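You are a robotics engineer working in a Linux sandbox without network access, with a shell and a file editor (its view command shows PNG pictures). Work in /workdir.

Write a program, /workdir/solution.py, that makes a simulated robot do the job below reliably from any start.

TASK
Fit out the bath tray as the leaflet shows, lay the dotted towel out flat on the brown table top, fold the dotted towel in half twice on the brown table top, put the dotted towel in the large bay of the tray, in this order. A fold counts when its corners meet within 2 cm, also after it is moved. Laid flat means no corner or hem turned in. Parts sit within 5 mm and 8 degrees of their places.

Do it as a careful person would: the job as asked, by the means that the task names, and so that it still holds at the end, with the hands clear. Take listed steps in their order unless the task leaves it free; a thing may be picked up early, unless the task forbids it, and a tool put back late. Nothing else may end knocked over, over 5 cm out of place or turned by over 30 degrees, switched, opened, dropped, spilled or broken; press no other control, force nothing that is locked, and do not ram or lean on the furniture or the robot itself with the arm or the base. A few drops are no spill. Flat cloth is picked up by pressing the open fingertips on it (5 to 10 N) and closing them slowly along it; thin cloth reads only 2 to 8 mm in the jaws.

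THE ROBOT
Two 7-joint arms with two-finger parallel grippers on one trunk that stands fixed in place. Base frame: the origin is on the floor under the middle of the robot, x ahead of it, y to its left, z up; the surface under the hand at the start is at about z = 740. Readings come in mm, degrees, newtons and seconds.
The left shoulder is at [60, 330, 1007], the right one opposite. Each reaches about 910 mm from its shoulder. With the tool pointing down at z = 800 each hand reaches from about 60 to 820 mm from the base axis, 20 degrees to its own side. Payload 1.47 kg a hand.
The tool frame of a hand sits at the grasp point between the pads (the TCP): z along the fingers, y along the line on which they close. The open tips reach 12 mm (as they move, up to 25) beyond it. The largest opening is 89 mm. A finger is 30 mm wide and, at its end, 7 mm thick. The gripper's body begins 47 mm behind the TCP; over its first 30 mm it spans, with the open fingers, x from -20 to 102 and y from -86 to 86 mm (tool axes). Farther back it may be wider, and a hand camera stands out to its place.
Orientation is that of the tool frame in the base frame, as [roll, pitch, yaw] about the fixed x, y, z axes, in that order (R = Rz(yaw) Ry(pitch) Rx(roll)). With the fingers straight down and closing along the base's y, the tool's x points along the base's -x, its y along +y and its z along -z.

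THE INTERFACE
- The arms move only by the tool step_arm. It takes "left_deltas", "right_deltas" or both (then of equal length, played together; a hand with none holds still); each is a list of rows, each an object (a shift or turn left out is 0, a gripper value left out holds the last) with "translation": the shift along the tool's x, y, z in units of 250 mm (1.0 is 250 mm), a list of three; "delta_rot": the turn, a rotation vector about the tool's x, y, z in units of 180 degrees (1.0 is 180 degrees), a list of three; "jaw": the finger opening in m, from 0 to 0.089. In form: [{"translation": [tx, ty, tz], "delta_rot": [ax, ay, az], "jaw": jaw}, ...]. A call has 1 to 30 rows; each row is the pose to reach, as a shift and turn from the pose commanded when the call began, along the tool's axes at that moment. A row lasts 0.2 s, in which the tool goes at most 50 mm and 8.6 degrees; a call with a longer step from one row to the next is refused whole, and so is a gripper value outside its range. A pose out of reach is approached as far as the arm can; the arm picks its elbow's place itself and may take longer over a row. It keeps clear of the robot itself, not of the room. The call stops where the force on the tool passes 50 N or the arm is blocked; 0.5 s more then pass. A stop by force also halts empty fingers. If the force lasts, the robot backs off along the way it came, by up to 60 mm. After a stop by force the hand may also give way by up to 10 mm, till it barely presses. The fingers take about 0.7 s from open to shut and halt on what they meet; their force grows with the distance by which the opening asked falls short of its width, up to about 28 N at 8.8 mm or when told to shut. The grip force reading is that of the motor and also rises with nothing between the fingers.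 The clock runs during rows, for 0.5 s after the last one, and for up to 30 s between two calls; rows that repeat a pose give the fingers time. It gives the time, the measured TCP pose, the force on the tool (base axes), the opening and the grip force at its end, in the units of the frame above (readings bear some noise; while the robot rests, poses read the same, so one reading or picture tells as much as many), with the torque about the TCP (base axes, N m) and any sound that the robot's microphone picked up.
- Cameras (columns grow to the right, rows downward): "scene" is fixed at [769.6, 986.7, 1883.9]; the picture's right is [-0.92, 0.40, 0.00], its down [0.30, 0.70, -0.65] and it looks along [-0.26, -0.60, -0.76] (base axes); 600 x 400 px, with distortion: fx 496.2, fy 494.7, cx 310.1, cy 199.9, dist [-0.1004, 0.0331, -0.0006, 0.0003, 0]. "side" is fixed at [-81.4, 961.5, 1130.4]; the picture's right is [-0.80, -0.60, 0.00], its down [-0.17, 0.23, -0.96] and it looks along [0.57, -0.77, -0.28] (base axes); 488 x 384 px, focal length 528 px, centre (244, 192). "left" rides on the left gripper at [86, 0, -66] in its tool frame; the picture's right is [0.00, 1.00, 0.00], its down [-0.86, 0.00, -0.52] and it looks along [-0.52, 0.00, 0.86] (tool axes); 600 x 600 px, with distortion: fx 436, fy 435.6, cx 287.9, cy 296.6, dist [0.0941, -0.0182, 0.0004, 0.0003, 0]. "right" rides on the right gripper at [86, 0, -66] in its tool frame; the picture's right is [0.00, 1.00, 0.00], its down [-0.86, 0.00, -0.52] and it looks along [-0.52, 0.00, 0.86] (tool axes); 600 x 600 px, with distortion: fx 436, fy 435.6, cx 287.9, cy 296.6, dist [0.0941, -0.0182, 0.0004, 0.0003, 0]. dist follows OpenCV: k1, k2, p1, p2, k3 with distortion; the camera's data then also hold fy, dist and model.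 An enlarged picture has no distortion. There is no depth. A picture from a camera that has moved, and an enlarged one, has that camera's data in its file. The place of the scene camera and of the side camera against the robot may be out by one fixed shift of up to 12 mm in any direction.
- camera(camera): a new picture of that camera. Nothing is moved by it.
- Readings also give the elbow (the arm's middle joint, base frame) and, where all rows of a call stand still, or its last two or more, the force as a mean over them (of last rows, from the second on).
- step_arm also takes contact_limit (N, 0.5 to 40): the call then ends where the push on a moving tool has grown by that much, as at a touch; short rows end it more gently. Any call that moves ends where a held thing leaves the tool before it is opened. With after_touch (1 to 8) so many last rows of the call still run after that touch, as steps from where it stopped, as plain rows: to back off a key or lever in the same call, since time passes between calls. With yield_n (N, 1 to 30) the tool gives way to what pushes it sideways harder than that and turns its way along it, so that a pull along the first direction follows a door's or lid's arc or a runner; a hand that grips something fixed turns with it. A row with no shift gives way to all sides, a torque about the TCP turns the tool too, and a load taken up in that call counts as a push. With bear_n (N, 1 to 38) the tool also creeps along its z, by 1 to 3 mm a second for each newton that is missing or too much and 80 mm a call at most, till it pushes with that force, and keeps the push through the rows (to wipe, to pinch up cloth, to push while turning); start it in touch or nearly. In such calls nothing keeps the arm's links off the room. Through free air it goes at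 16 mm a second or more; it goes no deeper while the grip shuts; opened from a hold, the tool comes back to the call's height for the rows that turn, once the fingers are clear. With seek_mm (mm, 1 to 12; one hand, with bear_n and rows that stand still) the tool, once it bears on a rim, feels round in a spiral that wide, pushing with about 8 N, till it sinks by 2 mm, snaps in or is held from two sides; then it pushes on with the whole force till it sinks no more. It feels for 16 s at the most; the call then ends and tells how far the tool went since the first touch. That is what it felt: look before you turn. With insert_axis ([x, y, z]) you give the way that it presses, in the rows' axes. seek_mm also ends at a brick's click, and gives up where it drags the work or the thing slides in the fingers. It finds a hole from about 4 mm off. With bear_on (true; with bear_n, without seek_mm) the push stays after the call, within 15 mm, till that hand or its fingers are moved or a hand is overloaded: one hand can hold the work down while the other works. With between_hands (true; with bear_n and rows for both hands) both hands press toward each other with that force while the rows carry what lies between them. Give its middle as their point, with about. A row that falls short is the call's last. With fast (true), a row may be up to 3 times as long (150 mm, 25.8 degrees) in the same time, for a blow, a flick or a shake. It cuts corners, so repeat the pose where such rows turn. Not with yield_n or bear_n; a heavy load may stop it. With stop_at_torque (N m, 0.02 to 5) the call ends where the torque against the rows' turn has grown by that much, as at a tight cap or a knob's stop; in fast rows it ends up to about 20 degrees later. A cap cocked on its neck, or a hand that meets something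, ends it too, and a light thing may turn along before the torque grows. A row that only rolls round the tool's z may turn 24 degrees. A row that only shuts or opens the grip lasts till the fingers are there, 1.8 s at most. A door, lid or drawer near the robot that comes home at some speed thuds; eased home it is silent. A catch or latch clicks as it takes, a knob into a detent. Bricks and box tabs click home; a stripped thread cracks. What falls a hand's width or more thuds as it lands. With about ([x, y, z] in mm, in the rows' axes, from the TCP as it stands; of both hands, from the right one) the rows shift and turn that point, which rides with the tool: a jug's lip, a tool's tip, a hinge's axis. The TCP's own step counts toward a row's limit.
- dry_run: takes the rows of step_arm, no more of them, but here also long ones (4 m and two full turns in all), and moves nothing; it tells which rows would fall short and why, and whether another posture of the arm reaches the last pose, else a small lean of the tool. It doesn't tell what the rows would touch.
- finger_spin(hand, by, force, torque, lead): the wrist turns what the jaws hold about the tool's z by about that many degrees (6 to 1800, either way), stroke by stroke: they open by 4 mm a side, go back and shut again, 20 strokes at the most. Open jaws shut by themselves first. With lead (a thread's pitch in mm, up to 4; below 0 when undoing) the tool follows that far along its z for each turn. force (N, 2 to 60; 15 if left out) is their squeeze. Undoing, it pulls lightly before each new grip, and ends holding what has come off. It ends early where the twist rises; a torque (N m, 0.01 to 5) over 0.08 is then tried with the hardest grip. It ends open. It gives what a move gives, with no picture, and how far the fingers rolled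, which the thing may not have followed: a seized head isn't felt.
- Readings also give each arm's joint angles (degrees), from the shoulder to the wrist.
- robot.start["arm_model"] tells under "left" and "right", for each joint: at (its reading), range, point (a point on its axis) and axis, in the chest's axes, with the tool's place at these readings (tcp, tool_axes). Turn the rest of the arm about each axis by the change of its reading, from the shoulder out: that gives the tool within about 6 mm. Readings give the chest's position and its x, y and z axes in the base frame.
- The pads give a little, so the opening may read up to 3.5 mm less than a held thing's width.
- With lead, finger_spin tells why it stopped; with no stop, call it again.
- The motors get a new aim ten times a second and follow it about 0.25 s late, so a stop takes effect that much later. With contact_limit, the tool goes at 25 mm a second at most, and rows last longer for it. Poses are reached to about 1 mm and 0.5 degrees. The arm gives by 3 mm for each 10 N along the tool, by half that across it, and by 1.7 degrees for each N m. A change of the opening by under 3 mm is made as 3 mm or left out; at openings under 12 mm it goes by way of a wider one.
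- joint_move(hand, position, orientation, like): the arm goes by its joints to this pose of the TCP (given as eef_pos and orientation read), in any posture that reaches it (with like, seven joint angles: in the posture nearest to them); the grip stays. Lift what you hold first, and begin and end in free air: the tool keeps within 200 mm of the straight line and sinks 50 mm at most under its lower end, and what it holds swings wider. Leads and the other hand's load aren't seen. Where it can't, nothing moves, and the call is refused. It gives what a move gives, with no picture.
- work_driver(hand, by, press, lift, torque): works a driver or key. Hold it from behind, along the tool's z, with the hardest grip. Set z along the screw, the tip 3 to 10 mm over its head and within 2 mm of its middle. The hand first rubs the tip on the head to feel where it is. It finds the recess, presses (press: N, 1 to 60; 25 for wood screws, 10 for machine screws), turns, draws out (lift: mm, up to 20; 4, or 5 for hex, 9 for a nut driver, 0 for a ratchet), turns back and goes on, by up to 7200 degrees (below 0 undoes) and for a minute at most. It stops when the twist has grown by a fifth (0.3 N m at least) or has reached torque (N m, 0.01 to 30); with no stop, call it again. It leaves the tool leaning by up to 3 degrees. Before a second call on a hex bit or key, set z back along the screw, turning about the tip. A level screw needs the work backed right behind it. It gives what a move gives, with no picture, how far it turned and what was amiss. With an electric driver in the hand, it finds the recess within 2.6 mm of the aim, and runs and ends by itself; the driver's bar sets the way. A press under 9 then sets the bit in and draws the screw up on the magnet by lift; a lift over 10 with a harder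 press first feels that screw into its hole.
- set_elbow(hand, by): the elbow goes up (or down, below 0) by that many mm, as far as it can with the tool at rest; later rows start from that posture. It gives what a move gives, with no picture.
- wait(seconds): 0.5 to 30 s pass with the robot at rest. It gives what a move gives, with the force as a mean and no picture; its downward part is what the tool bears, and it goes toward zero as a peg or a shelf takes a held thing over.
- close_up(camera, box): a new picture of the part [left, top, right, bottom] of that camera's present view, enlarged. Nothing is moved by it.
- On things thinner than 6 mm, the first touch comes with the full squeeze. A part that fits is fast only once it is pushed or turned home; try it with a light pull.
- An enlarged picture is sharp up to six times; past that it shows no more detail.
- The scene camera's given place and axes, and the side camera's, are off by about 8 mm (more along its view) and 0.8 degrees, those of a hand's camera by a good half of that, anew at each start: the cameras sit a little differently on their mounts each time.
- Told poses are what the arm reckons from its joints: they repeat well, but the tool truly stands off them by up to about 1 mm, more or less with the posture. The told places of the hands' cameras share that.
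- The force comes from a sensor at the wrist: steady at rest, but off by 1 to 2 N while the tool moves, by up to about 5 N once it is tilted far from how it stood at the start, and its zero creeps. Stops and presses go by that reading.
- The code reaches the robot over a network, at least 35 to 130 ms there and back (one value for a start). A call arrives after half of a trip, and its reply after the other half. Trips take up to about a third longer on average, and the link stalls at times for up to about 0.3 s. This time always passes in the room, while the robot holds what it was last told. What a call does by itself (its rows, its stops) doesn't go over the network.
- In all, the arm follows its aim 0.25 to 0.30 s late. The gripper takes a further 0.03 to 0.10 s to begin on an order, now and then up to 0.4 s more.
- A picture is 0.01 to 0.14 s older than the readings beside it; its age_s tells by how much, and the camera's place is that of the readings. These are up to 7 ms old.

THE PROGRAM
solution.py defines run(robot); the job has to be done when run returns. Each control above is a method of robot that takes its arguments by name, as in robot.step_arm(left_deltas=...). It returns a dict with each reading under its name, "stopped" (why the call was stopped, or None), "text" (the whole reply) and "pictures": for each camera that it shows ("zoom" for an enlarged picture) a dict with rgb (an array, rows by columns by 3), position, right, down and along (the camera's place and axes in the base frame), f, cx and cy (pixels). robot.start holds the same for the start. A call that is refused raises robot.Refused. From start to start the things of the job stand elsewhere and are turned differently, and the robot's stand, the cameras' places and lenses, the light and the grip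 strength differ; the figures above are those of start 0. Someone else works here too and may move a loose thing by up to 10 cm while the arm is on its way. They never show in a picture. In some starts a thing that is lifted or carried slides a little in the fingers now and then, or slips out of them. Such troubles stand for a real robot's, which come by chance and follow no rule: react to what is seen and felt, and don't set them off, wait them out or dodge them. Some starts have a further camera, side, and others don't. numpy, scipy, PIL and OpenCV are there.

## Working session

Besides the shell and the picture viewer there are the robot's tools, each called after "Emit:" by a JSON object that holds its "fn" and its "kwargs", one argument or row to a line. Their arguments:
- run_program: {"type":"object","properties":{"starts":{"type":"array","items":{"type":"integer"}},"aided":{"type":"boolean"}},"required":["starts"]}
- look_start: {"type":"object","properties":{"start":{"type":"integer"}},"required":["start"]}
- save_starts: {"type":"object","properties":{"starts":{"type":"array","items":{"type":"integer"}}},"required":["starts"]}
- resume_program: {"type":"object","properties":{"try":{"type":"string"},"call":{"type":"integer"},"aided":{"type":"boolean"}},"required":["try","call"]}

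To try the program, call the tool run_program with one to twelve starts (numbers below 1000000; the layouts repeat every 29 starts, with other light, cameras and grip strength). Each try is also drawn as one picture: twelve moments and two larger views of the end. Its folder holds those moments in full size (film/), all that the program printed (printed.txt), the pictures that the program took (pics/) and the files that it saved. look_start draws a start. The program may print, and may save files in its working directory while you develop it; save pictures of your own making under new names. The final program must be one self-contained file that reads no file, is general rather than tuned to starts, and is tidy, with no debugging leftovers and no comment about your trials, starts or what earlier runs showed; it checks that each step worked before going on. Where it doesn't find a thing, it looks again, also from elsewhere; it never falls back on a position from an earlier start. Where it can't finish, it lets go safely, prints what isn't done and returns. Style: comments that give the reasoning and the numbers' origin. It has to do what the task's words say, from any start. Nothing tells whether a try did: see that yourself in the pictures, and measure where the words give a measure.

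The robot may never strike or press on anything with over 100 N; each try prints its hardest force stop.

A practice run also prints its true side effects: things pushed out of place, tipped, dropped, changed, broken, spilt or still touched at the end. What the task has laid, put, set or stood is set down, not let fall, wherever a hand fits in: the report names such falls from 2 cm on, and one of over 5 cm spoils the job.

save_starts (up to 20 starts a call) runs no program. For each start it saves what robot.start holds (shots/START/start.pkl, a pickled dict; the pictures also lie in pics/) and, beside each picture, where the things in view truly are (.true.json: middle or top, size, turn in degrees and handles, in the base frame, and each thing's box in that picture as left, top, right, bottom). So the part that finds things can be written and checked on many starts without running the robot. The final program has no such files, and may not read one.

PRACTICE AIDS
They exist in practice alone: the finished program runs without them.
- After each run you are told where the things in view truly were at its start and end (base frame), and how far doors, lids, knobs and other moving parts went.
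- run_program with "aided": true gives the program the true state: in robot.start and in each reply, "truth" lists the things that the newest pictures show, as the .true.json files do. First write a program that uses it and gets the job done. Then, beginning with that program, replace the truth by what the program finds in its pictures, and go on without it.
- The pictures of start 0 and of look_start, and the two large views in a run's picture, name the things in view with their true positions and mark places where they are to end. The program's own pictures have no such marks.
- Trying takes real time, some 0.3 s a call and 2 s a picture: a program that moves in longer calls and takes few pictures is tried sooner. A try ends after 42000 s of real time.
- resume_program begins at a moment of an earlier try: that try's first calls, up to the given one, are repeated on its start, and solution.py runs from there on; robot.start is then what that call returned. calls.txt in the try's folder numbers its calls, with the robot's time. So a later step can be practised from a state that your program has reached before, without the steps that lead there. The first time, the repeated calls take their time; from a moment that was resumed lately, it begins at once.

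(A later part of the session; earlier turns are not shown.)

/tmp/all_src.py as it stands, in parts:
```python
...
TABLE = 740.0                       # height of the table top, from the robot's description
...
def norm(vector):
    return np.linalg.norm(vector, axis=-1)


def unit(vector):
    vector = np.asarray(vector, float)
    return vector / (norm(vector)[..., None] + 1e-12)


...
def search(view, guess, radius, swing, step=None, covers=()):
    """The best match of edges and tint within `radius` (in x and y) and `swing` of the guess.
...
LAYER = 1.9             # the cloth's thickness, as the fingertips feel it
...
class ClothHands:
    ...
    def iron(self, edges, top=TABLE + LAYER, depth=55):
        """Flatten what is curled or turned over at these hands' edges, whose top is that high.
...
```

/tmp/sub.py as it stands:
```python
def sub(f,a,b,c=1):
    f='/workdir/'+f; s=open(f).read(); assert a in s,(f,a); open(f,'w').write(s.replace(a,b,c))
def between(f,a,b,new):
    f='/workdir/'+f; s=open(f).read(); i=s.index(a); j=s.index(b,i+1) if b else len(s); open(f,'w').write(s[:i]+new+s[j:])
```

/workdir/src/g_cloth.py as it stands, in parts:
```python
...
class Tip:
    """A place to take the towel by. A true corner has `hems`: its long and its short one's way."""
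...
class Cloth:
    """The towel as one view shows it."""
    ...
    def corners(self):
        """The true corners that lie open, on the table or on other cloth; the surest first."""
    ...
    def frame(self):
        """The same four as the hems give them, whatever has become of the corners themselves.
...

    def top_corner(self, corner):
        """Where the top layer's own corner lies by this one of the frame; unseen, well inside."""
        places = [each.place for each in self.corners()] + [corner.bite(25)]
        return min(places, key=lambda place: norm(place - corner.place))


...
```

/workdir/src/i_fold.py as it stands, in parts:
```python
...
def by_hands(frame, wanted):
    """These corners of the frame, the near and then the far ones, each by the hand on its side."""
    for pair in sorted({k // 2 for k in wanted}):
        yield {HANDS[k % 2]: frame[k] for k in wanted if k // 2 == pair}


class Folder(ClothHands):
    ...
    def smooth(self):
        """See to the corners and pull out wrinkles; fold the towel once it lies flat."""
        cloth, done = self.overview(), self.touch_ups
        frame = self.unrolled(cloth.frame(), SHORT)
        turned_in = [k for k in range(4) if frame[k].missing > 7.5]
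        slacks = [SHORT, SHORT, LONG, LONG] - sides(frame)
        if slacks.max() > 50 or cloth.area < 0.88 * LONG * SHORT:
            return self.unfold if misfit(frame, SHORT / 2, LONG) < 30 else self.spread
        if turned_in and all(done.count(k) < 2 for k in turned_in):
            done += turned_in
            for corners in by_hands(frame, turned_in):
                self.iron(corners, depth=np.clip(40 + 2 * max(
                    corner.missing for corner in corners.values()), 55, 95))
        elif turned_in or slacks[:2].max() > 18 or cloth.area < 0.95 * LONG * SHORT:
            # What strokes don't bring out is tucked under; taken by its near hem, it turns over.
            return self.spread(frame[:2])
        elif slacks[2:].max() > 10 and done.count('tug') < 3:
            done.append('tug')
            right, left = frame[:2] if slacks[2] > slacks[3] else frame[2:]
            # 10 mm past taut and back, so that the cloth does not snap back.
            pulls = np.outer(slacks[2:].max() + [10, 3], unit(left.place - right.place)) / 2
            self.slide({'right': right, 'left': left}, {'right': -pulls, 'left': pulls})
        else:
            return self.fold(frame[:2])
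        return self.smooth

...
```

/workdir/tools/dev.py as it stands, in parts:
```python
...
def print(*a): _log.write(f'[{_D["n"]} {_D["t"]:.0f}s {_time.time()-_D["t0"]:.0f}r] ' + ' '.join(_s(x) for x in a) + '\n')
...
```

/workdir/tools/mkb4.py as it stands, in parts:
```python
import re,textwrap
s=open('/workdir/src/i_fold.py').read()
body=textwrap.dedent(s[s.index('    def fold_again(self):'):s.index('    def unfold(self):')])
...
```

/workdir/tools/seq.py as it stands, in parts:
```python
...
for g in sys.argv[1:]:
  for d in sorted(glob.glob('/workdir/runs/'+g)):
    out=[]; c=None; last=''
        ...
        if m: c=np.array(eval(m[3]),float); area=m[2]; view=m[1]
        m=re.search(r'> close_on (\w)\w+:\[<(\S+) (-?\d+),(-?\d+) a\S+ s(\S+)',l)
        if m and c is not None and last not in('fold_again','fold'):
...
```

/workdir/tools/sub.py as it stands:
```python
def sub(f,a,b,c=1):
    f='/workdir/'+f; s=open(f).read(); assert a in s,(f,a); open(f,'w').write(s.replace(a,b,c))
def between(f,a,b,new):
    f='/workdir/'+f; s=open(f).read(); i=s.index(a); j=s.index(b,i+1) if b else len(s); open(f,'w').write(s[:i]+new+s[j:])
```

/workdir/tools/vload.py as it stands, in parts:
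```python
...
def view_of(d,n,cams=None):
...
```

```bash
cd /workdir; for r in 057_start358 057_start364 058_start409; do echo == $r; awk '/> fold /{on=1} on' runs/$r/log.txt | grep -E "> (fold|unfold|stow|take_by|iron|withdraw)|TOP|PEEK|askew|REFOLD|side " | sed -e 's/area.\{7\}//' -e 's/ open .*sides/ sides/' -e 's/tips.*//' | cut -c1-190 | head -24; done; cat tools/cc2.py tools/mv.py
```

```text
== 057_start358
[247 526s 1264r] > fold [<pt 259,58 a45 s1.00 f1.0>,<pt 259,471 a-45 s1.00 f1.0>]
[247 526s 1264r] > take_by_faces [<pt 259,58 a45 s1.00 f1.0>,<pt 259,471 a-45 s1.00 f1.0>] [right:S[<pt 221,78 a0 s1.00 f1.0>,-1] l35 b18,left:S[<pt 221,461 a-45 s1.00 f1.0>,-1] l45 b15]
[257 549s 1320r]   side [221.4,58.8] [0.0,0.4] [[218,61,732],[537,71,754],[533,474,745],[214,469,738]]
[259 551s 1323r]   side [221.4,472.5] [0.0,1.4] [[218,61,732],[537,71,754],[533,474,745],[214,469,738]]
[263 560s 1349r] PEEK held [[237,66,753],[523,65,754],[533,470,745],[221,451,753]] {right:[241,80,745],left:[232,451,740]}
[269 572s 1409r] PEEK laid [[309,67,759],[291,66,741],[284,473,741],[287,459,766]] {right:[313,81,750],left:[298,458,751]}
[269 572s 1409r] > withdraw {right:[-1.0,-0.0],left:[-0.7,0.7]}
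[272 578s 1422r] PEEK let [[300,68,744],[290,65,741],[284,473,741],[286,468,753]] {}
[272 578s 1422r] > fold_again
[276 587s 1429r] TOP view58 [[300,68,744],[290,65,741],[284,473,741],[286,468,753]] sides [153,159,415,415] blunt [5,3,1,1] 
[276 587s 1430r]   askew 27.8 [23.0,9.3] 5.0 -7.2
[276 587s 1430r]   askew 10.0 [6.9,-1.1] 3.5 -0.5
[276 587s 1430r] > iron {right:<pt 293,60 a46 s1.00 f1.0>} 743.8
[280 599s 1450r] > fold_again
[284 605s 1455r] TOP view59 [[293,90,746],[290,70,741],[284,473,741],[286,468,753]] sides [151,159,410,417] blunt [3,3,2,1] 
[284 605s 1456r]   askew 21.4 [18.3,-1.8] 3.1 -8.8
[284 605s 1456r]   askew 9.0 [5.9,-0.9] 3.4 -0.9
[284 605s 1456r] > iron {right:<pt 295,64 a46 s1.00 f1.0>} 743.8
[288 617s 1475r] > fold_again
[291 622s 1480r] TOP view60 [[296,95,745],[291,69,741],[284,473,741],[286,468,753]] sides [153,159,410,417] blunt [3,4,1,1] 
[291 622s 1481r]   askew 28.0 [17.3,18.1] 2.9 -7.4
[291 622s 1481r]   askew 9.0 [5.8,-1.4] 3.5 -0.7
[291 622s 1481r] REFOLD may_refold
[291 622s 1481r] > unfold
== 057_start364
[287 606s 1511r] > fold [<pt 283,22 a51 s1.00 f1.0>,<pt 227,435 a-39 s1.00 f1.0>]
[287 606s 1511r] > take_by_faces [<pt 283,22 a51 s1.00 f1.0>,<pt 227,435 a-39 s1.00 f1.0>] [right:S[<pt 222,60 a0 s1.00 f1.0>,-1] l35 b18,left:S[<pt 222,447 a-45 s1.00 f1.0>,-1] l45 b15]
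[297 629s 1569r]   side [221.9,47.6] [0.0,7.9] [[225,464,738],[550,456,747],[536,42,741],[235,50,719]]
[299 631s 1572r]   side [221.9,464.8] [0.0,7.9] [[225,464,738],[550,456,747],[536,42,741],[235,50,719]]
[303 640s 1605r] PEEK held [[227,460,760],[547,451,748],[523,37,741],[235,56,752]] {right:[240,67,742],left:[233,444,740]}
[309 654s 1689r] PEEK laid [[296,463,771],[286,468,741],[299,58,744],[315,67,760]] {right:[320,78,751],left:[301,448,751]}
[309 654s 1689r] > withdraw {right:[-1.0,-0.0],left:[-0.7,0.7]}
[312 659s 1704r] PEEK let [[289,470,754],[285,468,741],[299,58,744],[309,66,743]] {}
[312 659s 1704r] > fold_again
[317 671s 1713r] TOP view64 [[289,470,754],[285,468,741],[299,58,744],[309,66,743]] sides [147,159,412,416] blunt [1,2,2,1] 
[317 671s 1713r]   askew 13.1 [9.9,-1.8] 1.0 -13.2
[317 671s 1713r]   askew 8.2 [2.8,4.4] 1.5 -1.1
[317 671s 1713r] > iron {right:<pt 300,59 a46 s1.00 f1.0>} 743.8
[321 683s 1732r] > fold_again
[325 689s 1737r] TOP view65 [[289,471,754],[285,469,741],[296,56,743],[315,70,742]] sides [147,160,413,416] blunt [2,1,2,1] 
[325 689s 1738r]   askew 25.0 [21.4,-5.4] 2.3 -13.0
[325 689s 1738r]   askew 8.3 [2.6,4.6] 1.4 -0.3
[325 689s 1738r] > iron {right:<pt 298,59 a46 s1.00 f1.0>} 743.8
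[329 700s 1762r] > fold_again
[332 705s 1767r] TOP view66 [[289,471,754],[285,469,741],[296,56,743],[316,73,742]] sides [147,159,413,416] blunt [2,1,2,1] 
[332 705s 1767r]   askew 24.8 [21.1,-5.6] 2.4 -13.0
[332 705s 1768r]   askew 8.2 [2.4,4.6] 0.9 -0.7
[332 705s 1768r] REFOLD may_refold
[332 705s 1768r] > unfold
== 058_start409
[312 659s 1459r] > fold [<pt 378,-11 a49 s1.00 f1.0>,<pt 347,396 a-41 s1.00 f1.0>]
[312 659s 1459r] > take_by_faces [<pt 378,-11 a49 s1.00 f1.0>,<pt 347,396 a-41 s1.00 f1.0>] [right:S[<pt 322,15 a0 s1.00 f1.0>,-1] l45 b18,left:S[<pt 322,393 a-45 s1.00 f1.0>,-1] l45 b15]
[322 682s 1516r]   side [322.1,0.2] [0.0,5.5] [[643,407,744],[327,406,728],[317,-1,741],[629,7,753]]
[324 684s 1519r]   side [322.1,406.8] [0.0,4.1] [[643,407,744],[327,406,728],[317,-1,741],[629,7,753]]
[328 693s 1556r] PEEK held [[642,407,744],[325,403,764],[322,5,766],[626,5,753]] {right:[341,20,741],left:[333,386,740]}
[334 706s 1662r] PEEK laid [[396,433,741],[401,432,776],[395,39,774],[398,32,741]] {right:[415,55,750],left:[410,414,751]}
[334 706s 1662r] > withdraw {right:[-1.0,-0.0],left:[-0.7,0.7]}
[337 711s 1688r] PEEK let [[396,433,741],[396,439,742],[381,34,754],[396,27,741]] {}
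[337 711s 1688r] > fold_again
[340 718s 1695r] TOP view74 [[396,433,741],[396,439,742],[381,34,754],[396,27,741]] sides [159,158,413,416] blunt [3,2,0,1] 
[340 718s 1695r]   askew 7.5 [-0.7,4.4] 3.4 -0.9
[340 718s 1695r]   askew 5.7 [0.4,0.9] 1.7 -2.3
[340 718s 1695r] > take_by_faces [<pt 381,26 a45 s1.00 f1.0>] [right:S[<pt 321,26 a90 s1.00 f1.0>,-1] l45 b24] 743.8
[347 739s 1733r]   side [318.1,27.6] [0.0,1.8] [[404,434,741],[405,440,742],[318,37,747],[332,30,736]]
[353 752s 1783r]   side [456.1,-1.3] [0.0,-28.8] [[398,427,741],[399,433,742],[322,36,761],[342,28,755]]
[360 763s 1857r] PEEK held [[404,418,741],[405,423,742],[322,36,761],[342,29,751]] {right:[321,53,740],left:[455,56,762]}
[364 771s 1920r] PEEK laid [[392,65,741],[392,69,743],[399,14,814],[423,4,815]] {right:[400,15,792],left:[518,27,752]}
[364 771s 1920r] > withdraw {left:[0.0,1.0]}
[367 776s 1954r] PEEK let [[392,65,741],[392,69,743],[399,14,814],[422,3,815]] {right:[399,15,792]}
[371 784s 2006r] PEEK laid [[392,65,741],[392,69,742],[390,53,774],[414,54,781]] {right:[391,38,754]}
[371 784s 2006r] > withdraw {right:[0.0,1.0]}
[374 790s 2029r] PEEK let [[392,65,741],[392,69,743],[387,65,743],[405,62,756]] {}
[374 790s 2029r] > stow (before ironing)
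[377 798s 2036r] TOP view83 [[392,65,741],[392,69,743],[387,65,743],[405,62,756]] sides [160,158,205,203] blunt [2,2,0,2] 
#!/usr/bin/env python3
"""cc2.py cols R run:view ...  raw crops round the mean of the true corners (or corner k with run:view:k)"""
exec(open('/workdir/tools/vload.py').read())
ims=[]; R=float(sys.argv[2])
for a in sys.argv[3:]:
    r,n,*k=a.split(':'); r=r if '_' in r else os.environ.get('RUN','057')+'_start'+r
    v=view_of(r,int(n)); c=np.array(v.raw['dotted towel']['own_corners'],float); m=c[int(k[0])] if k else c.mean(0)
    p=v.project(m); h=R/v.pixel_size(m); s=200/h
    im=cv2.warpAffine(v.rgb.astype(np.uint8),np.array([[s,0,200-s*p[0]],[0,s,200-s*p[1]]]),(400,400),flags=cv2.INTER_CUBIC)
    for j,q in enumerate((v.project(c)-p)*s+200):
        if abs(q).max()<2000: cv2.circle(im,tuple(int(x) for x in q),4,[(255,0,0),(0,200,0),(255,0,255),(255,160,0)][j],-1)
    cv2.putText(im,a+' '+str((c[:,2]-740).astype(int).tolist()).replace(' ',''),(5,22),0,.7,(0,255,0),2); ims.append(im)
tile(ims,int(sys.argv[1]),'/tmp/v/a.png')
#!/usr/bin/env python3
"""mv.py cols w run:view ...  raw views from several runs, with true corners marked"""
exec(open('/workdir/tools/vload.py').read())
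ims=[]
for a in sys.argv[3:]:
    r,n=a.split(':'); r=r if '_' in r else os.environ.get('RUN','047')+'_start'+r
    v=view_of(r,int(n)); im=v.rgb.astype(np.uint8).copy()
    t=v.raw.get('dotted towel')
    if t and not os.environ.get('NOMARK'):
        for k,p in enumerate(v.project(np.array(t['own_corners'],float))):
            if abs(p).max()<2000: cv2.circle(im,tuple(int(x) for x in p),7,[(255,0,0),(0,200,0),(255,0,255),(255,160,0)][k],2)
    cv2.putText(im,a,(5,22),0,.8,(0,255,0),2); ims.append(im)
tile(ims,int(sys.argv[1]),'/tmp/v/a.png',int(sys.argv[2]))
```

```bash
cd /workdir; python3 tools/seq.py '04[678]_*' '055_*' '057_*' '058_*' '059_*' > /tmp/seqs.txt; python3 - <<'E'
import re,collections
rows=[]
for l in open('/tmp/seqs.txt'):
    name,*t=l.split(); hold={}; redo=False; rounds=[]; 
    for i,x in enumerate(t):
        if x.startswith('UNFOLD'): redo=True; hold={}
        m=re.fullmatch(r'([lr])(x|\d\??)(C?)',x)
        if m: hold[m[1]]=m[2]
        if x=='|near': hold={'l':'S','r':'S'}
        if x=='D' : rounds.append(('D',None,None,redo,name)); hold={}
        if x.startswith('='):
            s=int(x[1:]); nxt=[y for y in t[i+1:] if y[0] in '|FUCD' and not y.startswith('F2')][:1]
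            res='FOLD' if nxt and nxt[0].startswith('FOLD') else 'near' if nxt and nxt[0]=='|near' else 'cut' if not nxt or nxt[0]=='CUT' else '-'
            rounds.append((s,tuple(sorted(hold.values())),res,redo,name))
            if 320<s<400: hold={}
    rows.append(rounds)
def kind(r):
    s,h,res,redo,_=r
    if s=='D': return 'D'
    if h==('S','S'): return 'scoops'
    ks=[x[0] for x in h]
    q='?' if any('?' in x for x in h) else ''
    if 'x' in ks or len(ks)<2: return 'false_'+('long' if 320<s<400 else 'diag' if s>=400 else 'short')
    p=''.join(sorted(ks))
    return {'13':'d13','02':'d02','01':'long','23':'long','03':'short','12':'short'}.get(p,'same')+q+('' if p not in('01','23') or 320<s<400 else '_mis')
T=collections.defaultdict(collections.Counter)
for rounds in rows:
    for a,b in zip(rounds,rounds[1:]+[None]):
        k=kind(a); first=a is rounds[0] or (a is rounds[1] and not a[3]) if len(rounds)>1 else True
        T[(k,'1st' if first else 'later')][a[2] if a[2] in('FOLD','cut') else kind(b) if b else 'end']+=1
for k in sorted(T): print(k,sum(T[k].values()),dict(T[k].most_common()))
E
```

```text
('D', '1st') 7 {'short?': 2, 'false_long': 2, 'false_short': 1, 'short': 1, 'false_diag': 1}
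('D', 'later') 128 {'D': 45, 'false_long': 36, 'false_short': 11, 'false_diag': 8, 'short?': 7, 'end': 6, 'd02': 5, 'short': 4, 'd13?': 3, 'd02?': 2, 'd13': 1}
('d02', 'later') 27 {'short': 7, 'short?': 5, 'false_long': 3, 'false_short': 3, 'long_mis': 3, 'D': 3, 'cut': 1, 'long?_mis': 1, 'd13': 1}
('d02?', 'later') 13 {'short?': 7, 'long?_mis': 2, 'cut': 1, 'D': 1, 'd02': 1, 'short': 1}
('d13', '1st') 40 {'short': 38, 'false_long': 1, 'same': 1}
('d13', 'later') 4 {'false_diag': 1, 'scoops': 1, 'short': 1, 'long_mis': 1}
('d13?', '1st') 16 {'short?': 11, 'D': 2, 'short': 2, 'd13': 1}
('d13?', 'later') 12 {'false_long': 3, 'short': 2, 'long?_mis': 2, 'false_short': 1, 'd02': 1, 'false_diag': 1, 'short?': 1, 'd13': 1}
('false_diag', '1st') 3 {'short': 2, 'false_long': 1}
('false_diag', 'later') 33 {'short': 6, 'false_diag': 5, 'long_mis': 5, 'false_short': 4, 'd02?': 3, 'd02': 2, 'D': 2, 'false_long': 2, 'd13?': 1, 'long?_mis': 1, 'cut': 1, 'end': 1}
('false_long', '1st') 7 {'long_mis': 2, 'short': 1, 'D': 1, 'false_short': 1, 'short?': 1, 'd13?': 1}
('false_long', 'later') 60 {'short': 16, 'short?': 14, 'D': 10, 'false_short': 5, 'false_diag': 4, 'false_long': 3, 'cut': 3, 'd02?': 1, 'end': 1, 'long?_mis': 1, 'scoops': 1, 'd02': 1}
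('false_short', '1st') 12 {'D': 3, 'short': 3, 'false_long': 2, 'false_short': 1, 'd02': 1, 'd13': 1, 'd13?': 1}
('false_short', 'later') 44 {'D': 19, 'false_short': 6, 'short?': 5, 'false_diag': 5, 'short': 3, 'd02': 3, 'false_long': 2, 'd02?': 1}
('long?_mis', 'later') 8 {'D': 4, 'false_diag': 1, 'short?': 1, 'd02?': 1, 'd02': 1}
('long_mis', '1st') 1 {'d02': 1}
('long_mis', 'later') 13 {'d02': 5, 'short': 3, 'd02?': 2, 'short?': 1, 'D': 1, 'long?_mis': 1}
('same', '1st') 1 {'d13?': 1}
('scoops', 'later') 34 {'FOLD': 16, 'scoops': 11, 'D': 3, 'cut': 2, 'short': 1, 'false_long': 1}
('short', '1st') 43 {'FOLD': 37, 'scoops': 5, 'short': 1}
('short', 'later') 60 {'FOLD': 21, 'false_short': 7, 'scoops': 5, 'false_diag': 4, 'false_long': 3, 'd02': 3, 'D': 3, 'cut': 3, 'long_mis': 3, 'short?': 2, 'short': 2, 'd02?': 2, 'd13?': 1, 'end': 1}
('short?', '1st') 12 {'FOLD': 10, 'short': 1, 'scoops': 1}
('short?', 'later') 59 {'short?': 12, 'scoops': 9, 'FOLD': 6, 'short': 6, 'false_short': 6, 'false_long': 4, 'cut': 4, 'd13?': 3, 'false_diag': 3, 'd02': 3, 'D': 1, 'd02?': 1, 'end': 1}
```

```bash
cd /workdir; cat > tools/lays.py <<'E'
#!/usr/bin/env python3
"""lays.py glob...: each long-hem lay: what was held, the span, and the view that followed"""
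import sys,re,glob,numpy as np
for g in sys.argv[1:]:
  for d in sorted(glob.glob('/workdir/runs/'+g)):
    c=None; hold={}; span=None; n=0; pend=None; w={}
    for l in open(d+'/log.txt'):
        m=re.search(r'TOP view(\d+) area (\S+) (\[\[.*?\]\]) open.*sides (\S+) blunt (\S+)',l)
        if m:
            c=np.array(eval(m[3]),float)
            if span: pend=f"{d.split('/')[-1]}:{m[1]} round{n} {hold} w{w} span {span} area {m[2]} sides {m[4]} miss {m[5]}"; span=None; hold={}
        m=re.search(r'> close_on (\w)\w+:\[<(\S+) (-?\d+),(-?\d+) a\S+ s(\S+)',l)
        if m and c is not None:
            dd=np.linalg.norm(c[:,:2]-[int(m[3]),int(m[4])],axis=1); k=dd.argmin(); hold[m[1]]=f'{k}/{dd[k]:.0f}'+('' if m[2]=='pt' else 'C')
        if '> spread [' in l and not pend: hold={'S':'S'}
        m=re.search(r'STRETCHED (\d+)\S* (.*)',l)
        if m:
            n+=1; w=m[2].replace('right','r').replace('left','l')
            if 320<=int(m[1])<400: span=m[1]
        m=re.search(r'\] > (fold|unfold|spread)\b(.*)',l)
        if m and pend:
            print(pend.replace("'",''),'=>',m[1]+('-near' if m[1]=='spread' and m[2].strip() else '')); pend=None
            if m[1]=='spread' and m[2].strip(): hold={'S':'S'}
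E
python3 tools/lays.py '055_*' '057_*' '058_*' '059_*' | grep -v "round2 .*=> fold" | cut -c1-170
```

```text
055_start325:52 round1 {r: 3/26, l: 0/1} w{l:2.0,r:2.8} span 336 area 0.665 sides [279,224,331,407] miss [1,15,3,23] => spread
055_start325:56 round2 {r: 2/1C, l: 1/6} w{r:2.0,l:3.2} span 332 area 1.010 sides [323,317,415,398] miss [9,1,4,7] => spread-near
055_start325:61 round3 {S: S} w{r:2.0,l:2.0} span 348 area 1.008 sides [323,323,408,398] miss [4,6,3,3] => fold
055_start325:94 round4 {l: 1/1C, r: 2/109} w{l:2.4,r:3.2} span 325 area 0.704 sides [180,332,326,399] miss [2,1,33,21] => spread
055_start325:107 round8 {l: 1/63, r: 3/33} w{l:2.4,r:2.4} span 375 area 0.460 sides [698,383,328,164] miss [38,3,263,100] => spread
055_start325:112 round9 {l: 0/2C, r: 3/23} w{l:1.6,r:2.8} span 341 area 0.722 sides [271,285,331,352] miss [9,4,10,4] => spread
055_start327:51 round2 {l: 2/1C, r: 1/5} w{r:4.1,l:1.5} span 351 area 0.922 sides [291,322,409,398] miss [2,2,7,13] => spread-near
055_start327:56 round3 {S: S} w{r:2.0,l:2.0} span 343 area 1.011 sides [321,325,414,398] miss [5,3,3,2] => fold
055_start329:104 round13 {l: 2/61, r: 0/4} w{r:2.0,l:3.5} span 357 area 0.748 sides [280,238,374,375] miss [1,7,8,2] => spread
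055_start330:98 round6 {l: 3/9, r: 0/5C} w{r:2.0,l:2.3} span 344 area 0.476 sides [311,350,350,464] miss [196,19,75,16] => spread
055_start330:106 round9 {r: 2/4C, l: 1/18} w{r:1.3,l:2.9} span 349 area 1.006 sides [324,319,402,412] miss [12,2,4,4] => fold
055_start333:48 round1 {l: 3/0C, r: 0/79} w{l:2.5,r:2.8} span 348 area 0.445 sides [421,269,236,272] miss [2,2,168,15] => spread
055_start333:54 round3 {r: 1/85C, l: 2/0C} w{r:2.8,l:1.9} span 361 area 0.428 sides [252,13,385,387] miss [1,9,21,21] => spread
055_start333:74 round9 {r: 0/18, l: 2/30} w{l:2.8,r:4.0} span 377 area 0.473 sides [226,188,229,482] miss [1,2,27,24] => spread
055_start335:50 round2 {r: 2/78C, l: 1/10} w{r:3.2,l:3.2} span 331 area 0.799 sides [227,284,413,362] miss [2,1,3,5] => spread
055_start335:54 round3 {l: 0/1C, r: 3/6C} w{l:2.0,r:2.4} span 352 area 1.017 sides [327,321,410,408] miss [1,1,16,2] => spread-near
055_start335:60 round4 {S: S} w{r:2.0,l:2.0} span 345 area 1.013 sides [326,325,416,401] miss [5,1,1,1] => fold
055_start335:98 round7 {l: 0/2C, r: 3/6C} w{l:2.0,r:2.4} span 365 area 1.014 sides [320,318,412,414] miss [1,2,14,7] => fold
057_start350:77 round4 {r: 3/70C, l: 0/1C} w{l:2.0,r:2.3} span 379 area 0.442 sides [218,107,362,442] miss [0,11,13,19] => spread
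057_start357:51 round2 {l: 2/1C, r: 1/2C} w{r:2.6,l:1.9} span 340 area 0.999 sides [324,323,412,400] miss [1,22,16,4] => spread-near
057_start357:56 round3 {S: S} w{r:1.9,l:2.6} span 355 area 1.005 sides [324,322,411,405] miss [7,3,3,15] => spread-near
057_start357:61 round4 {S: S} w{r:1.9,l:1.9} span 361 area 1.018 sides [323,320,413,408] miss [0,9,5,2] => fold
057_start357:89 round6 {l: 1/150, r: 2/138} w{r:2.9,l:2.6} span 365 area 0.453 sides [150,159,410,381] miss [49,1,5,0] => unfold
057_start358:69 round4 {l: 2/5C, r: 1/30} w{r:2.4,l:2.4} span 343 area 0.998 sides [319,321,416,407] miss [1,13,47,1] => spread-near
057_start358:75 round5 {S: S} w{r:2.4,l:1.9} span 352 area 0.982 sides [292,323,418,410] miss [48,1,2,8] => spread-near
057_start358:80 round6 {S: S, l: 2/9, r: 1/50} w{l:1.9,r:3.1} span 335 area 0.918 sides [280,326,411,412] miss [1,3,32,10] => spread-near
057_start358:86 round7 {S: S} w{r:2.9,l:1.9} span 351 area 0.971 sides [288,323,409,403] miss [45,2,3,2] => spread-near
057_start364:51 round2 {r: 3/12, l: 0/4} w{r:2.9,l:1.9} span 337 area 0.995 sides [302,323,413,404] miss [1,2,14,1] => spread-near
057_start364:56 round3 {S: S} w{r:1.9,l:1.7} span 355 area 1.012 sides [304,324,417,405] miss [0,1,1,2] => fold
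057_start364:71 round4 {l: 0/13, r: 3/17} w{l:2.4,r:2.4} span 371 area 0.661 sides [1265,262,1771,509] miss [1360,15,98,7] => spread
057_start364:76 round5 {l: 1/60, r: 3/102} w{l:2.4,r:2.9} span 362 area 0.679 sides [191,282,411,405] miss [22,3,5,31] => spread
057_start364:81 round6 {l: 0/3C, r: 3/18C} w{l:1.9,r:2.4} span 343 area 1.005 sides [298,320,410,412] miss [1,1,18,2] => spread-near
057_start364:86 round7 {S: S} w{r:1.9,l:1.7} span 358 area 1.000 sides [304,324,413,400] miss [0,3,1,1] => fold
057_start380:82 round2 {r: 3/58C, l: 1/1C} w{r:2.8,l:2.5} span 349 area 0.289 sides [207,86,395,388] miss [115,56,16,19] => spread
057_start380:89 round4 {r: 0/4C, l: 3/1C} w{r:2.0,l:2.5} span 331 area 0.834 sides [252,327,410,354] miss [0,1,4,15] => spread
057_start380:93 round5 {l: 2/2C, r: 1/7C} w{l:2.0,r:2.0} span 339 area 0.999 sides [327,318,416,391] miss [2,11,7,4] => fold
058_start408:73 round5 {r: 3/18, l: 0/14} w{l:2.4,r:2.4} span 345 area 0.877 sides [318,255,405,400] miss [1,9,31,7] => spread
058_start408:77 round6 {r: 2/3C, l: 1/15} w{r:2.0,l:2.8} span 343 area 1.011 sides [319,322,412,406] miss [30,0,4,13] => spread-near
058_start408:83 round7 {S: S, r: 3/33, l: 0/3C} w{r:3.2,l:2.4} span 328 area 1.004 sides [323,322,411,409] miss [1,18,43,3] => spread-near
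058_start409:90 round3 {l: 0/4C, r: 3/37} w{l:2.3,r:2.3} span 325 area 1.019 sides [327,320,411,409] miss [2,0,30,4] => spread-near
058_start409:96 round4 {S: S} w{r:2.0,l:2.0} span 346 area 0.992 sides [314,324,414,385] miss [12,3,5,4] => fold
058_start424:77 round4 {l: 2/0C, r: 1/2C} w{r:2.7,l:2.0} span 339 area 1.023 sides [323,321,415,405] miss [4,7,13,2] => fold
058_start425:55 round2 {l: 2/24, r: 1/65} w{l:2.4,r:3.1} span 366 area 0.800 sides [226,282,412,397] miss [3,12,2,10] => spread
058_start425:59 round3 {l: 3/20, r: 0/0C} w{l:2.8,r:1.8} span 357 area 1.018 sides [321,318,414,411] miss [4,1,5,4] => fold
058_start425:92 round6 {l: 1/13, r: 2/1C} w{r:2.1,l:3.1} span 354 area 0.993 sides [324,321,409,399] miss [4,2,1,15] => spread-near
058_start426:84 round3 {l: 2/1C, r: 1/33} w{l:2.3,r:2.7} span 324 area 0.996 sides [318,321,413,400] miss [2,23,21,2] => spread-near
058_start426:89 round4 {S: S} w{r:2.1,l:1.7} span 368 area 1.013 sides [317,325,413,404] miss [11,1,5,2] => fold
059_start437:73 round3 {r: 3/1C, l: 1/31} w{l:4.9,r:1.9} span 347 area 0.507 sides [213,186,344,505] miss [15,7,12,119] => spread
059_start437:77 round4 {r: 3/4C, l: 1/77} w{r:1.9,l:2.3} span 377 area 0.576 sides [304,492,428,41] miss [5,44,10,10] => spread
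059_start437:81 round5 {r: 2/3C, l: 1/20} w{r:1.9,l:2.3} span 321 area 1.009 sides [313,323,415,408] miss [3,1,3,29] => fold
059_start437:101 round6 {r: 3/13, l: 0/11} w{r:2.3,l:2.7} span 336 area 0.649 sides [319,293,197,421] miss [26,68,43,1] => spread
059_start443:54 round2 {r: 3/19, l: 0/1C} w{r:2.6,l:2.0} span 348 area 0.926 sides [292,330,411,398] miss [0,2,4,9] => spread-near
059_start443:59 round3 {S: S} w{r:2.0,l:2.0} span 336 area 1.010 sides [321,325,413,398] miss [1,1,4,2] => fold
059_start448:54 round2 {l: 2/1C, r: 1/13} w{r:4.3,l:2.0} span 349 area 0.980 sides [296,319,412,392] miss [2,12,2,8] => spread-near
059_start448:59 round3 {S: S} w{r:2.0,l:2.3} span 345 area 0.997 sides [314,324,414,397] miss [5,0,1,15] => spread-near
059_start448:64 round4 {S: S} w{r:2.0,l:2.0} span 346 area 1.013 sides [323,322,415,404] miss [1,8,0,4] => fold
059_start457:51 round2 {r: 2/1C, l: 1/76C} w{l:2.5,r:2.0} span 357 area 0.402 sides [285,238,315,427] miss [2,161,17,19] => spread
059_start457:63 round7 {r: 0/1C, l: 3/7} w{r:1.7,l:2.5} span 363 area 0.775 sides [218,325,327,369] miss [3,2,8,6] => spread
059_start457:79 round11 {l: 2/25, r: 1/17} w{l:8.7,r:2.8} span 337 area 0.956 sides [280,306,407,411] miss [16,7,23,1] => spread-near
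059_start462:60 round4 {r: 3/40, l: 1/49} w{r:2.3,l:4.3} span 383 area 0.351 sides [36,177,336,448] miss [1,11,4,62] => spread
059_start462:66 round6 {r: 2/1C, l: 1/24} w{r:2.0,l:3.2} span 345 area 0.937 sides [322,325,367,390] miss [2,3,0,3] => spread-near
059_start462:69 round7 {S: S, r: 3/3C, l: 0/41} w{r:2.3,l:2.3} span 320 area 0.934 sides [326,316,384,366] miss [3,3,14,1] => spread-near
```

```bash
cd /workdir; python3 tools/mv.py 4 400 055_start325:52 055_start330:98 057_start364:71 057_start380:89 058_start408:73 059_start437:73 059_start437:101 059_start457:63 055_start325:112 055_start333:74 057_start358:69 058_start409:90
```

```text
(no output)
```

View /tmp/v/a.png

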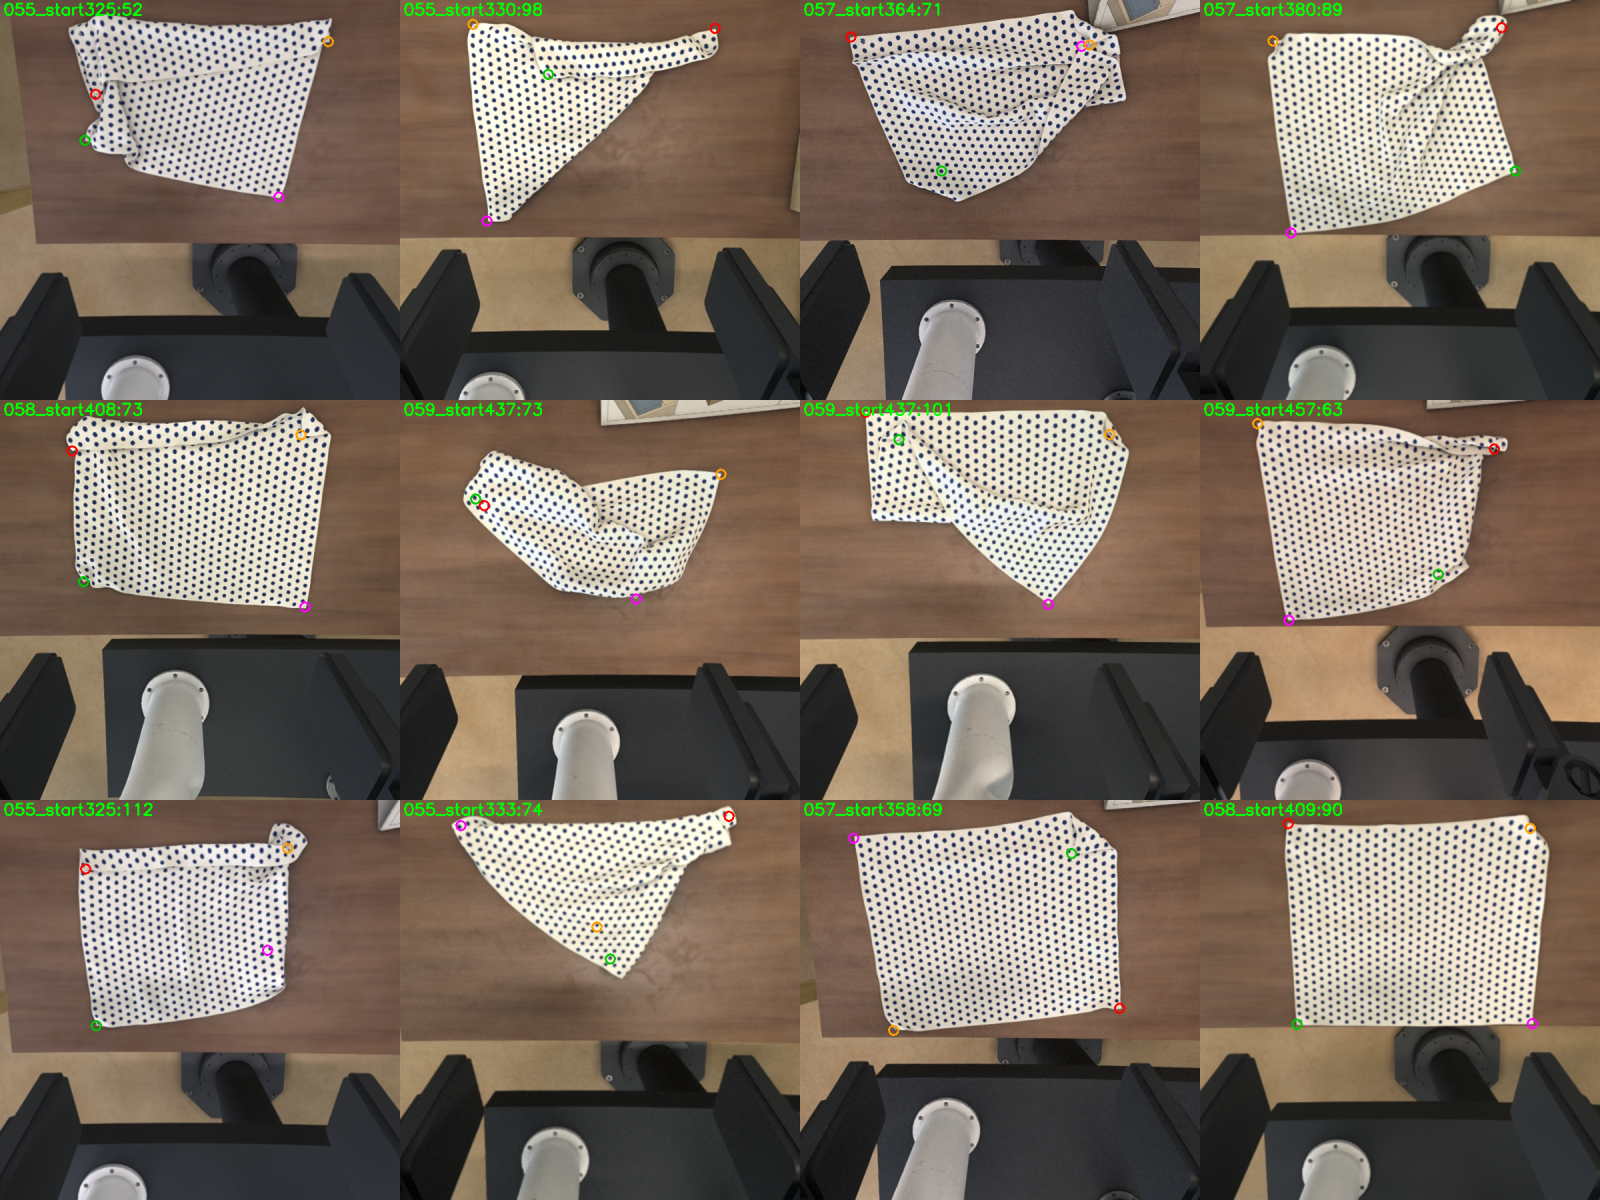

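```bash
cd /workdir; cat > tools/irs.py <<'E'
#!/usr/bin/env python3
"""irs.py glob...: ironing in smooth: missing before and after, and whether the corner showed on top"""
exec(open('/workdir/tools/vload.py').read())
import re
out=[]
for g in sys.argv[1:]:
  for d in sorted(glob.glob('/workdir/runs/'+g)):
    step=None; prev=None; ir=[]
    for l in open(d+'/log.txt'):
        m=re.search(r'\] > (smooth|fold|fold_again|unfold|spread|stow|inspect)\b',l)
        if m: step=m[1]
        if step!='smooth': prev=None; ir=[]; continue
        if '> iron' in l: ir+=[np.array([int(a),int(b)]) for a,b in re.findall(r'<pt (-?\d+),(-?\d+)',l)]
        m=re.search(r'TOP view(\d+) area (\S+) (\[\[.*?\]\]) open.*frame (\S+) sides (\S+) blunt (\S+)',l)
        if m:
            cur=dict(v=int(m[1]),c=np.array(eval(m[3]),float),f=np.array(eval(m[4]),float),m=eval(m[6]))
            if prev:
                for p in ir:
                    k=norm(prev['f']-p).argmin(); j=norm(prev['c'][:,:2]-p).argmin()
                    if prev['m'][k]>=11: out.append((prev['m'][k],cur['m'][k],int(prev['c'][j,2]-740),int(norm(prev['c'][j,:2]-p)),int(cur['c'][j,2]-740),k,d[-12:],prev['v'],j))
            prev=cur; ir=[]
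for o in sorted(out): print('m %d -> %d  z %d off %d -> z %d  k%d %s:%d:%d'%o)
E
python3 tools/irs.py '055_*' '057_*' '058_*' '059_*' | awk '$2>=15'
```

```text
m 15 -> 6  z 10 off 18 -> z 7  k2 059_start440:54:3
m 15 -> 6  z 10 off 19 -> z 7  k2 055_start324:51:3
m 15 -> 7  z 10 off 18 -> z 8  k2 057_start353:54:3
m 15 -> 10  z 5 off 16 -> z 8  k3 059_start448:59:3
m 15 -> 13  z 5 off 14 -> z 3  k3 057_start357:56:3
m 15 -> 14  z 1 off 27 -> z 1  k3 058_start425:92:1
m 16 -> 8  z 9 off 18 -> z 7  k2 057_start357:51:1
m 16 -> 9  z 15 off 21 -> z 7  k2 055_start335:54:3
m 16 -> 13  z 9 off 37 -> z 16  k0 059_start457:79:0
m 17 -> 2  z 15 off 21 -> z 11  k2 058_start418:59:3
m 17 -> 7  z 1 off 16 -> z 1  k2 055_start334:51:1
m 17 -> 7  z 10 off 19 -> z 7  k2 057_start370:57:3
m 18 -> 13  z 2 off 50 -> z 4  k2 057_start364:81:3
m 18 -> 18  z 1 off 37 -> z 1  k1 058_start408:83:1
m 18 -> 18  z 1 off 38 -> z 1  k1 058_start408:84:1
m 18 -> 19  z 2 off 15 -> z 3  k2 058_start426:85:1
m 19 -> 22  z 16 off 42 -> z 19  k3 058_start408:88:1
m 20 -> 6  z 16 off 34 -> z 23  k2 055_start322:58:3
m 21 -> 1  z 12 off 62 -> z 27  k2 059_start451:52:3
m 21 -> 1  z 18 off 35 -> z 15  k2 055_start330:59:1
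m 21 -> 1  z 21 off 16 -> z 14  k1 055_start334:51:3
m 21 -> 18  z 1 off 18 -> z 2  k2 058_start426:84:1
m 21 -> 21  z 12 off 63 -> z 12  k2 059_start451:51:3
m 22 -> 1  z 11 off 12 -> z 11  k1 057_start357:51:3
m 22 -> 4  z 21 off 34 -> z 21  k2 059_start438:57:3
m 23 -> 1  z 29 off 26 -> z 19  k1 058_start426:84:3
m 23 -> 2  z 6 off 34 -> z 9  k2 059_start457:79:1
m 25 -> 19  z 7 off 80 -> z 8  k2 057_start358:81:1
m 28 -> 28  z 4 off 58 -> z 4  k0 058_start408:78:3
m 29 -> 8  z 12 off 55 -> z 24  k3 059_start437:81:1
m 30 -> 28  z 1 off 57 -> z 4  k0 058_start408:77:3
m 30 -> 33  z 1 off 34 -> z 1  k2 058_start409:90:3
m 31 -> 29  z 1 off 53 -> z 1  k0 058_start408:88:3
m 32 -> 25  z 7 off 90 -> z 7  k2 057_start358:80:1
m 33 -> 33  z 1 off 38 -> z 1  k2 058_start409:92:3
m 39 -> 37  z 2 off 60 -> z 2  k2 058_start408:84:3
m 40 -> 7  z 6 off 75 -> z 29  k2 059_start437:54:3
m 43 -> 39  z 2 off 64 -> z 2  k2 058_start408:83:3
m 45 -> 48  z 1 off 88 -> z 1  k0 057_start358:86:1
m 46 -> 44  z 2 off 94 -> z 2  k2 057_start358:70:1
m 47 -> 46  z 4 off 93 -> z 2  k2 057_start358:69:1
m 47 -> 47  z 1 off 92 -> z 1  k0 057_start358:76:1
m 48 -> 47  z 1 off 93 -> z 1  k0 057_start358:75:1
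m 48 -> 51  z 1 off 93 -> z 1  k0 057_start358:87:1
```

```bash
cd /workdir; cat > /tmp/e.py <<'E'
exec(open('/workdir/tools/sub.py').read())
sub('src/g_cloth.py','''    def top_corner(self, corner):
''','''    def flap(self, corner):
        """From this corner of the frame to the tip that is turned in; a large one shows as such."""
        reaches = (each.place - corner.place for each in self.corners() if each.free < 0.5)
        return next((reach for reach in reaches if 60 < norm(reach) < 125),
                    2 * corner.missing * corner.inward)

    def top_corner(self, corner):
''')
sub('src/i_fold.py','''            for corners in by_hands(frame, turned_in):
                self.iron(corners, depth=np.clip(40 + 2 * max(
                    corner.missing for corner in corners.values()), 55, 95))
''','''            for corners in by_hands(frame, turned_in):
                # A stroke begins 40 behind a flap's tip, and the jaws make it 95 long at most.
                flaps = {hand: cloth.flap(corner) for hand, corner in corners.items()}
                ends = {hand: Tip(corners[hand].place + max(norm(flap) - 55, 0) * unit(flap), flap)
                        for hand, flap in flaps.items()}
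                self.iron(ends, depth=np.clip(40 + max(map(norm, flaps.values())), 55, 95))
''')
E
python3 /tmp/e.py; cat > /tmp/t.py <<'E'
exec(open('/workdir/tools/vload.py').read())
for r,n,k in (('057_start358',69,2),('057_start358',80,2),('057_start358',81,2),('059_start451',51,2),('059_start437',54,2),('059_start437',81,3),('058_start408',77,0),('057_start364',81,2),('058_start408',83,2)):
    v=view_of(r,n); c=np.array(v.raw['dotted towel']['own_corners'],float); cl=Cloth(v,c.mean(0),330,TABLE+LAYER+1); f=cl.frame()[k]
    j=norm(c[:,:2]-f.place).argmin(); print(r,n,'true',(c[j,:2]-f.place).round(),'flap',cl.flap(f).round(),'m',round(f.missing),[(t.place-f.place).round().tolist()+[round(t.score,2),round(t.free,2)] for t in cl.corners() if norm(t.place-f.place)<130])
E
python3 /tmp/t.py
```

```text
057_start358 69 true [-71.  61.] flap [-8. 83.] m 47 [[-51.0, 0.0, np.float64(0.74), np.float32(0.5)], [-8.0, 83.0, np.float64(0.73), np.float32(0.39)], [-52.0, 27.0, np.float64(0.72), np.float32(0.0)]]
057_start358 80 true [-58.  70.] flap [-55.  66.] m 32 [[-35.0, -7.0, np.float64(0.91), np.float32(0.46)], [-5.0, 58.0, np.float64(0.62), np.float32(0.26)], [-55.0, 66.0, np.float64(0.81), np.float32(0.0)], [-23.0, 113.0, np.float64(0.76), np.float32(0.0)], [-35.0, 97.0, np.float64(0.72), np.float32(0.0)], [-39.0, 33.0, np.float64(0.66), np.float32(0.0)]]
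057_start358 81 true [-56.  58.] flap [-54.  54.] m 25 [[-28.0, -7.0, np.float64(0.83), np.float32(0.4)], [-54.0, 54.0, np.float64(0.72), np.float32(0.0)], [-30.0, 19.0, np.float64(0.68), np.float32(0.0)], [-35.0, 117.0, np.float64(0.68), np.float32(0.0)], [-35.0, 96.0, np.float64(0.67), np.float32(0.0)], [-25.0, 78.0, np.float64(0.65), np.float32(0.0)]]
059_start451 51 true [-49.  40.] flap [ -1. 104.] m 21 [[-0.0, 57.0, np.float64(0.8), np.float32(0.2)], [-1.0, 104.0, np.float64(0.66), np.float32(0.33)], [2.0, 83.0, np.float64(0.65), np.float32(0.33)]]
059_start437 54 true [-64.  40.] flap [-30.  77.] m 40 [[-52.0, 2.0, np.float64(0.7), np.float32(0.07)], [-30.0, 77.0, np.float64(0.73), np.float32(0.0)], [-38.0, 109.0, np.float64(0.68), np.float32(0.0)]]
059_start437 81 true [-40. -38.] flap [  2. -99.] m 29 [[-0.0, -39.0, np.float64(1.0), np.float32(0.35)], [2.0, -99.0, np.float64(0.63), np.float32(0.36)], [3.0, -79.0, np.float64(0.63), np.float32(0.35)], [-33.0, -9.0, np.float64(0.75), np.float32(0.12)]]
058_start408 77 true [41. 40.] flap [ -1. 110.] m 30 [[-3.0, 55.0, np.float64(0.85), np.float32(0.53)], [-1.0, 110.0, np.float64(0.65), np.float32(0.33)], [-3.0, 83.0, np.float64(0.65), np.float32(0.33)]]
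057_start364 81 true [-35.  36.] flap [ 13. 106.] m 19 [[13.0, 106.0, np.float64(0.64), np.float32(0.17)], [2.0, 47.0, np.float64(0.65), np.float32(0.1)], [-26.0, 1.0, np.float64(0.68), np.float32(0.03)]]
058_start408 83 true [-46.  45.] flap [ -7. 110.] m 43 [[-6.0, 58.0, np.float64(1.0), np.float32(0.38)], [-43.0, 7.0, np.float64(0.62), np.float32(0.43)], [-7.0, 110.0, np.float64(0.63), np.float32(0.33)], [-4.0, 83.0, np.float64(0.65), np.float32(0.27)]]
```

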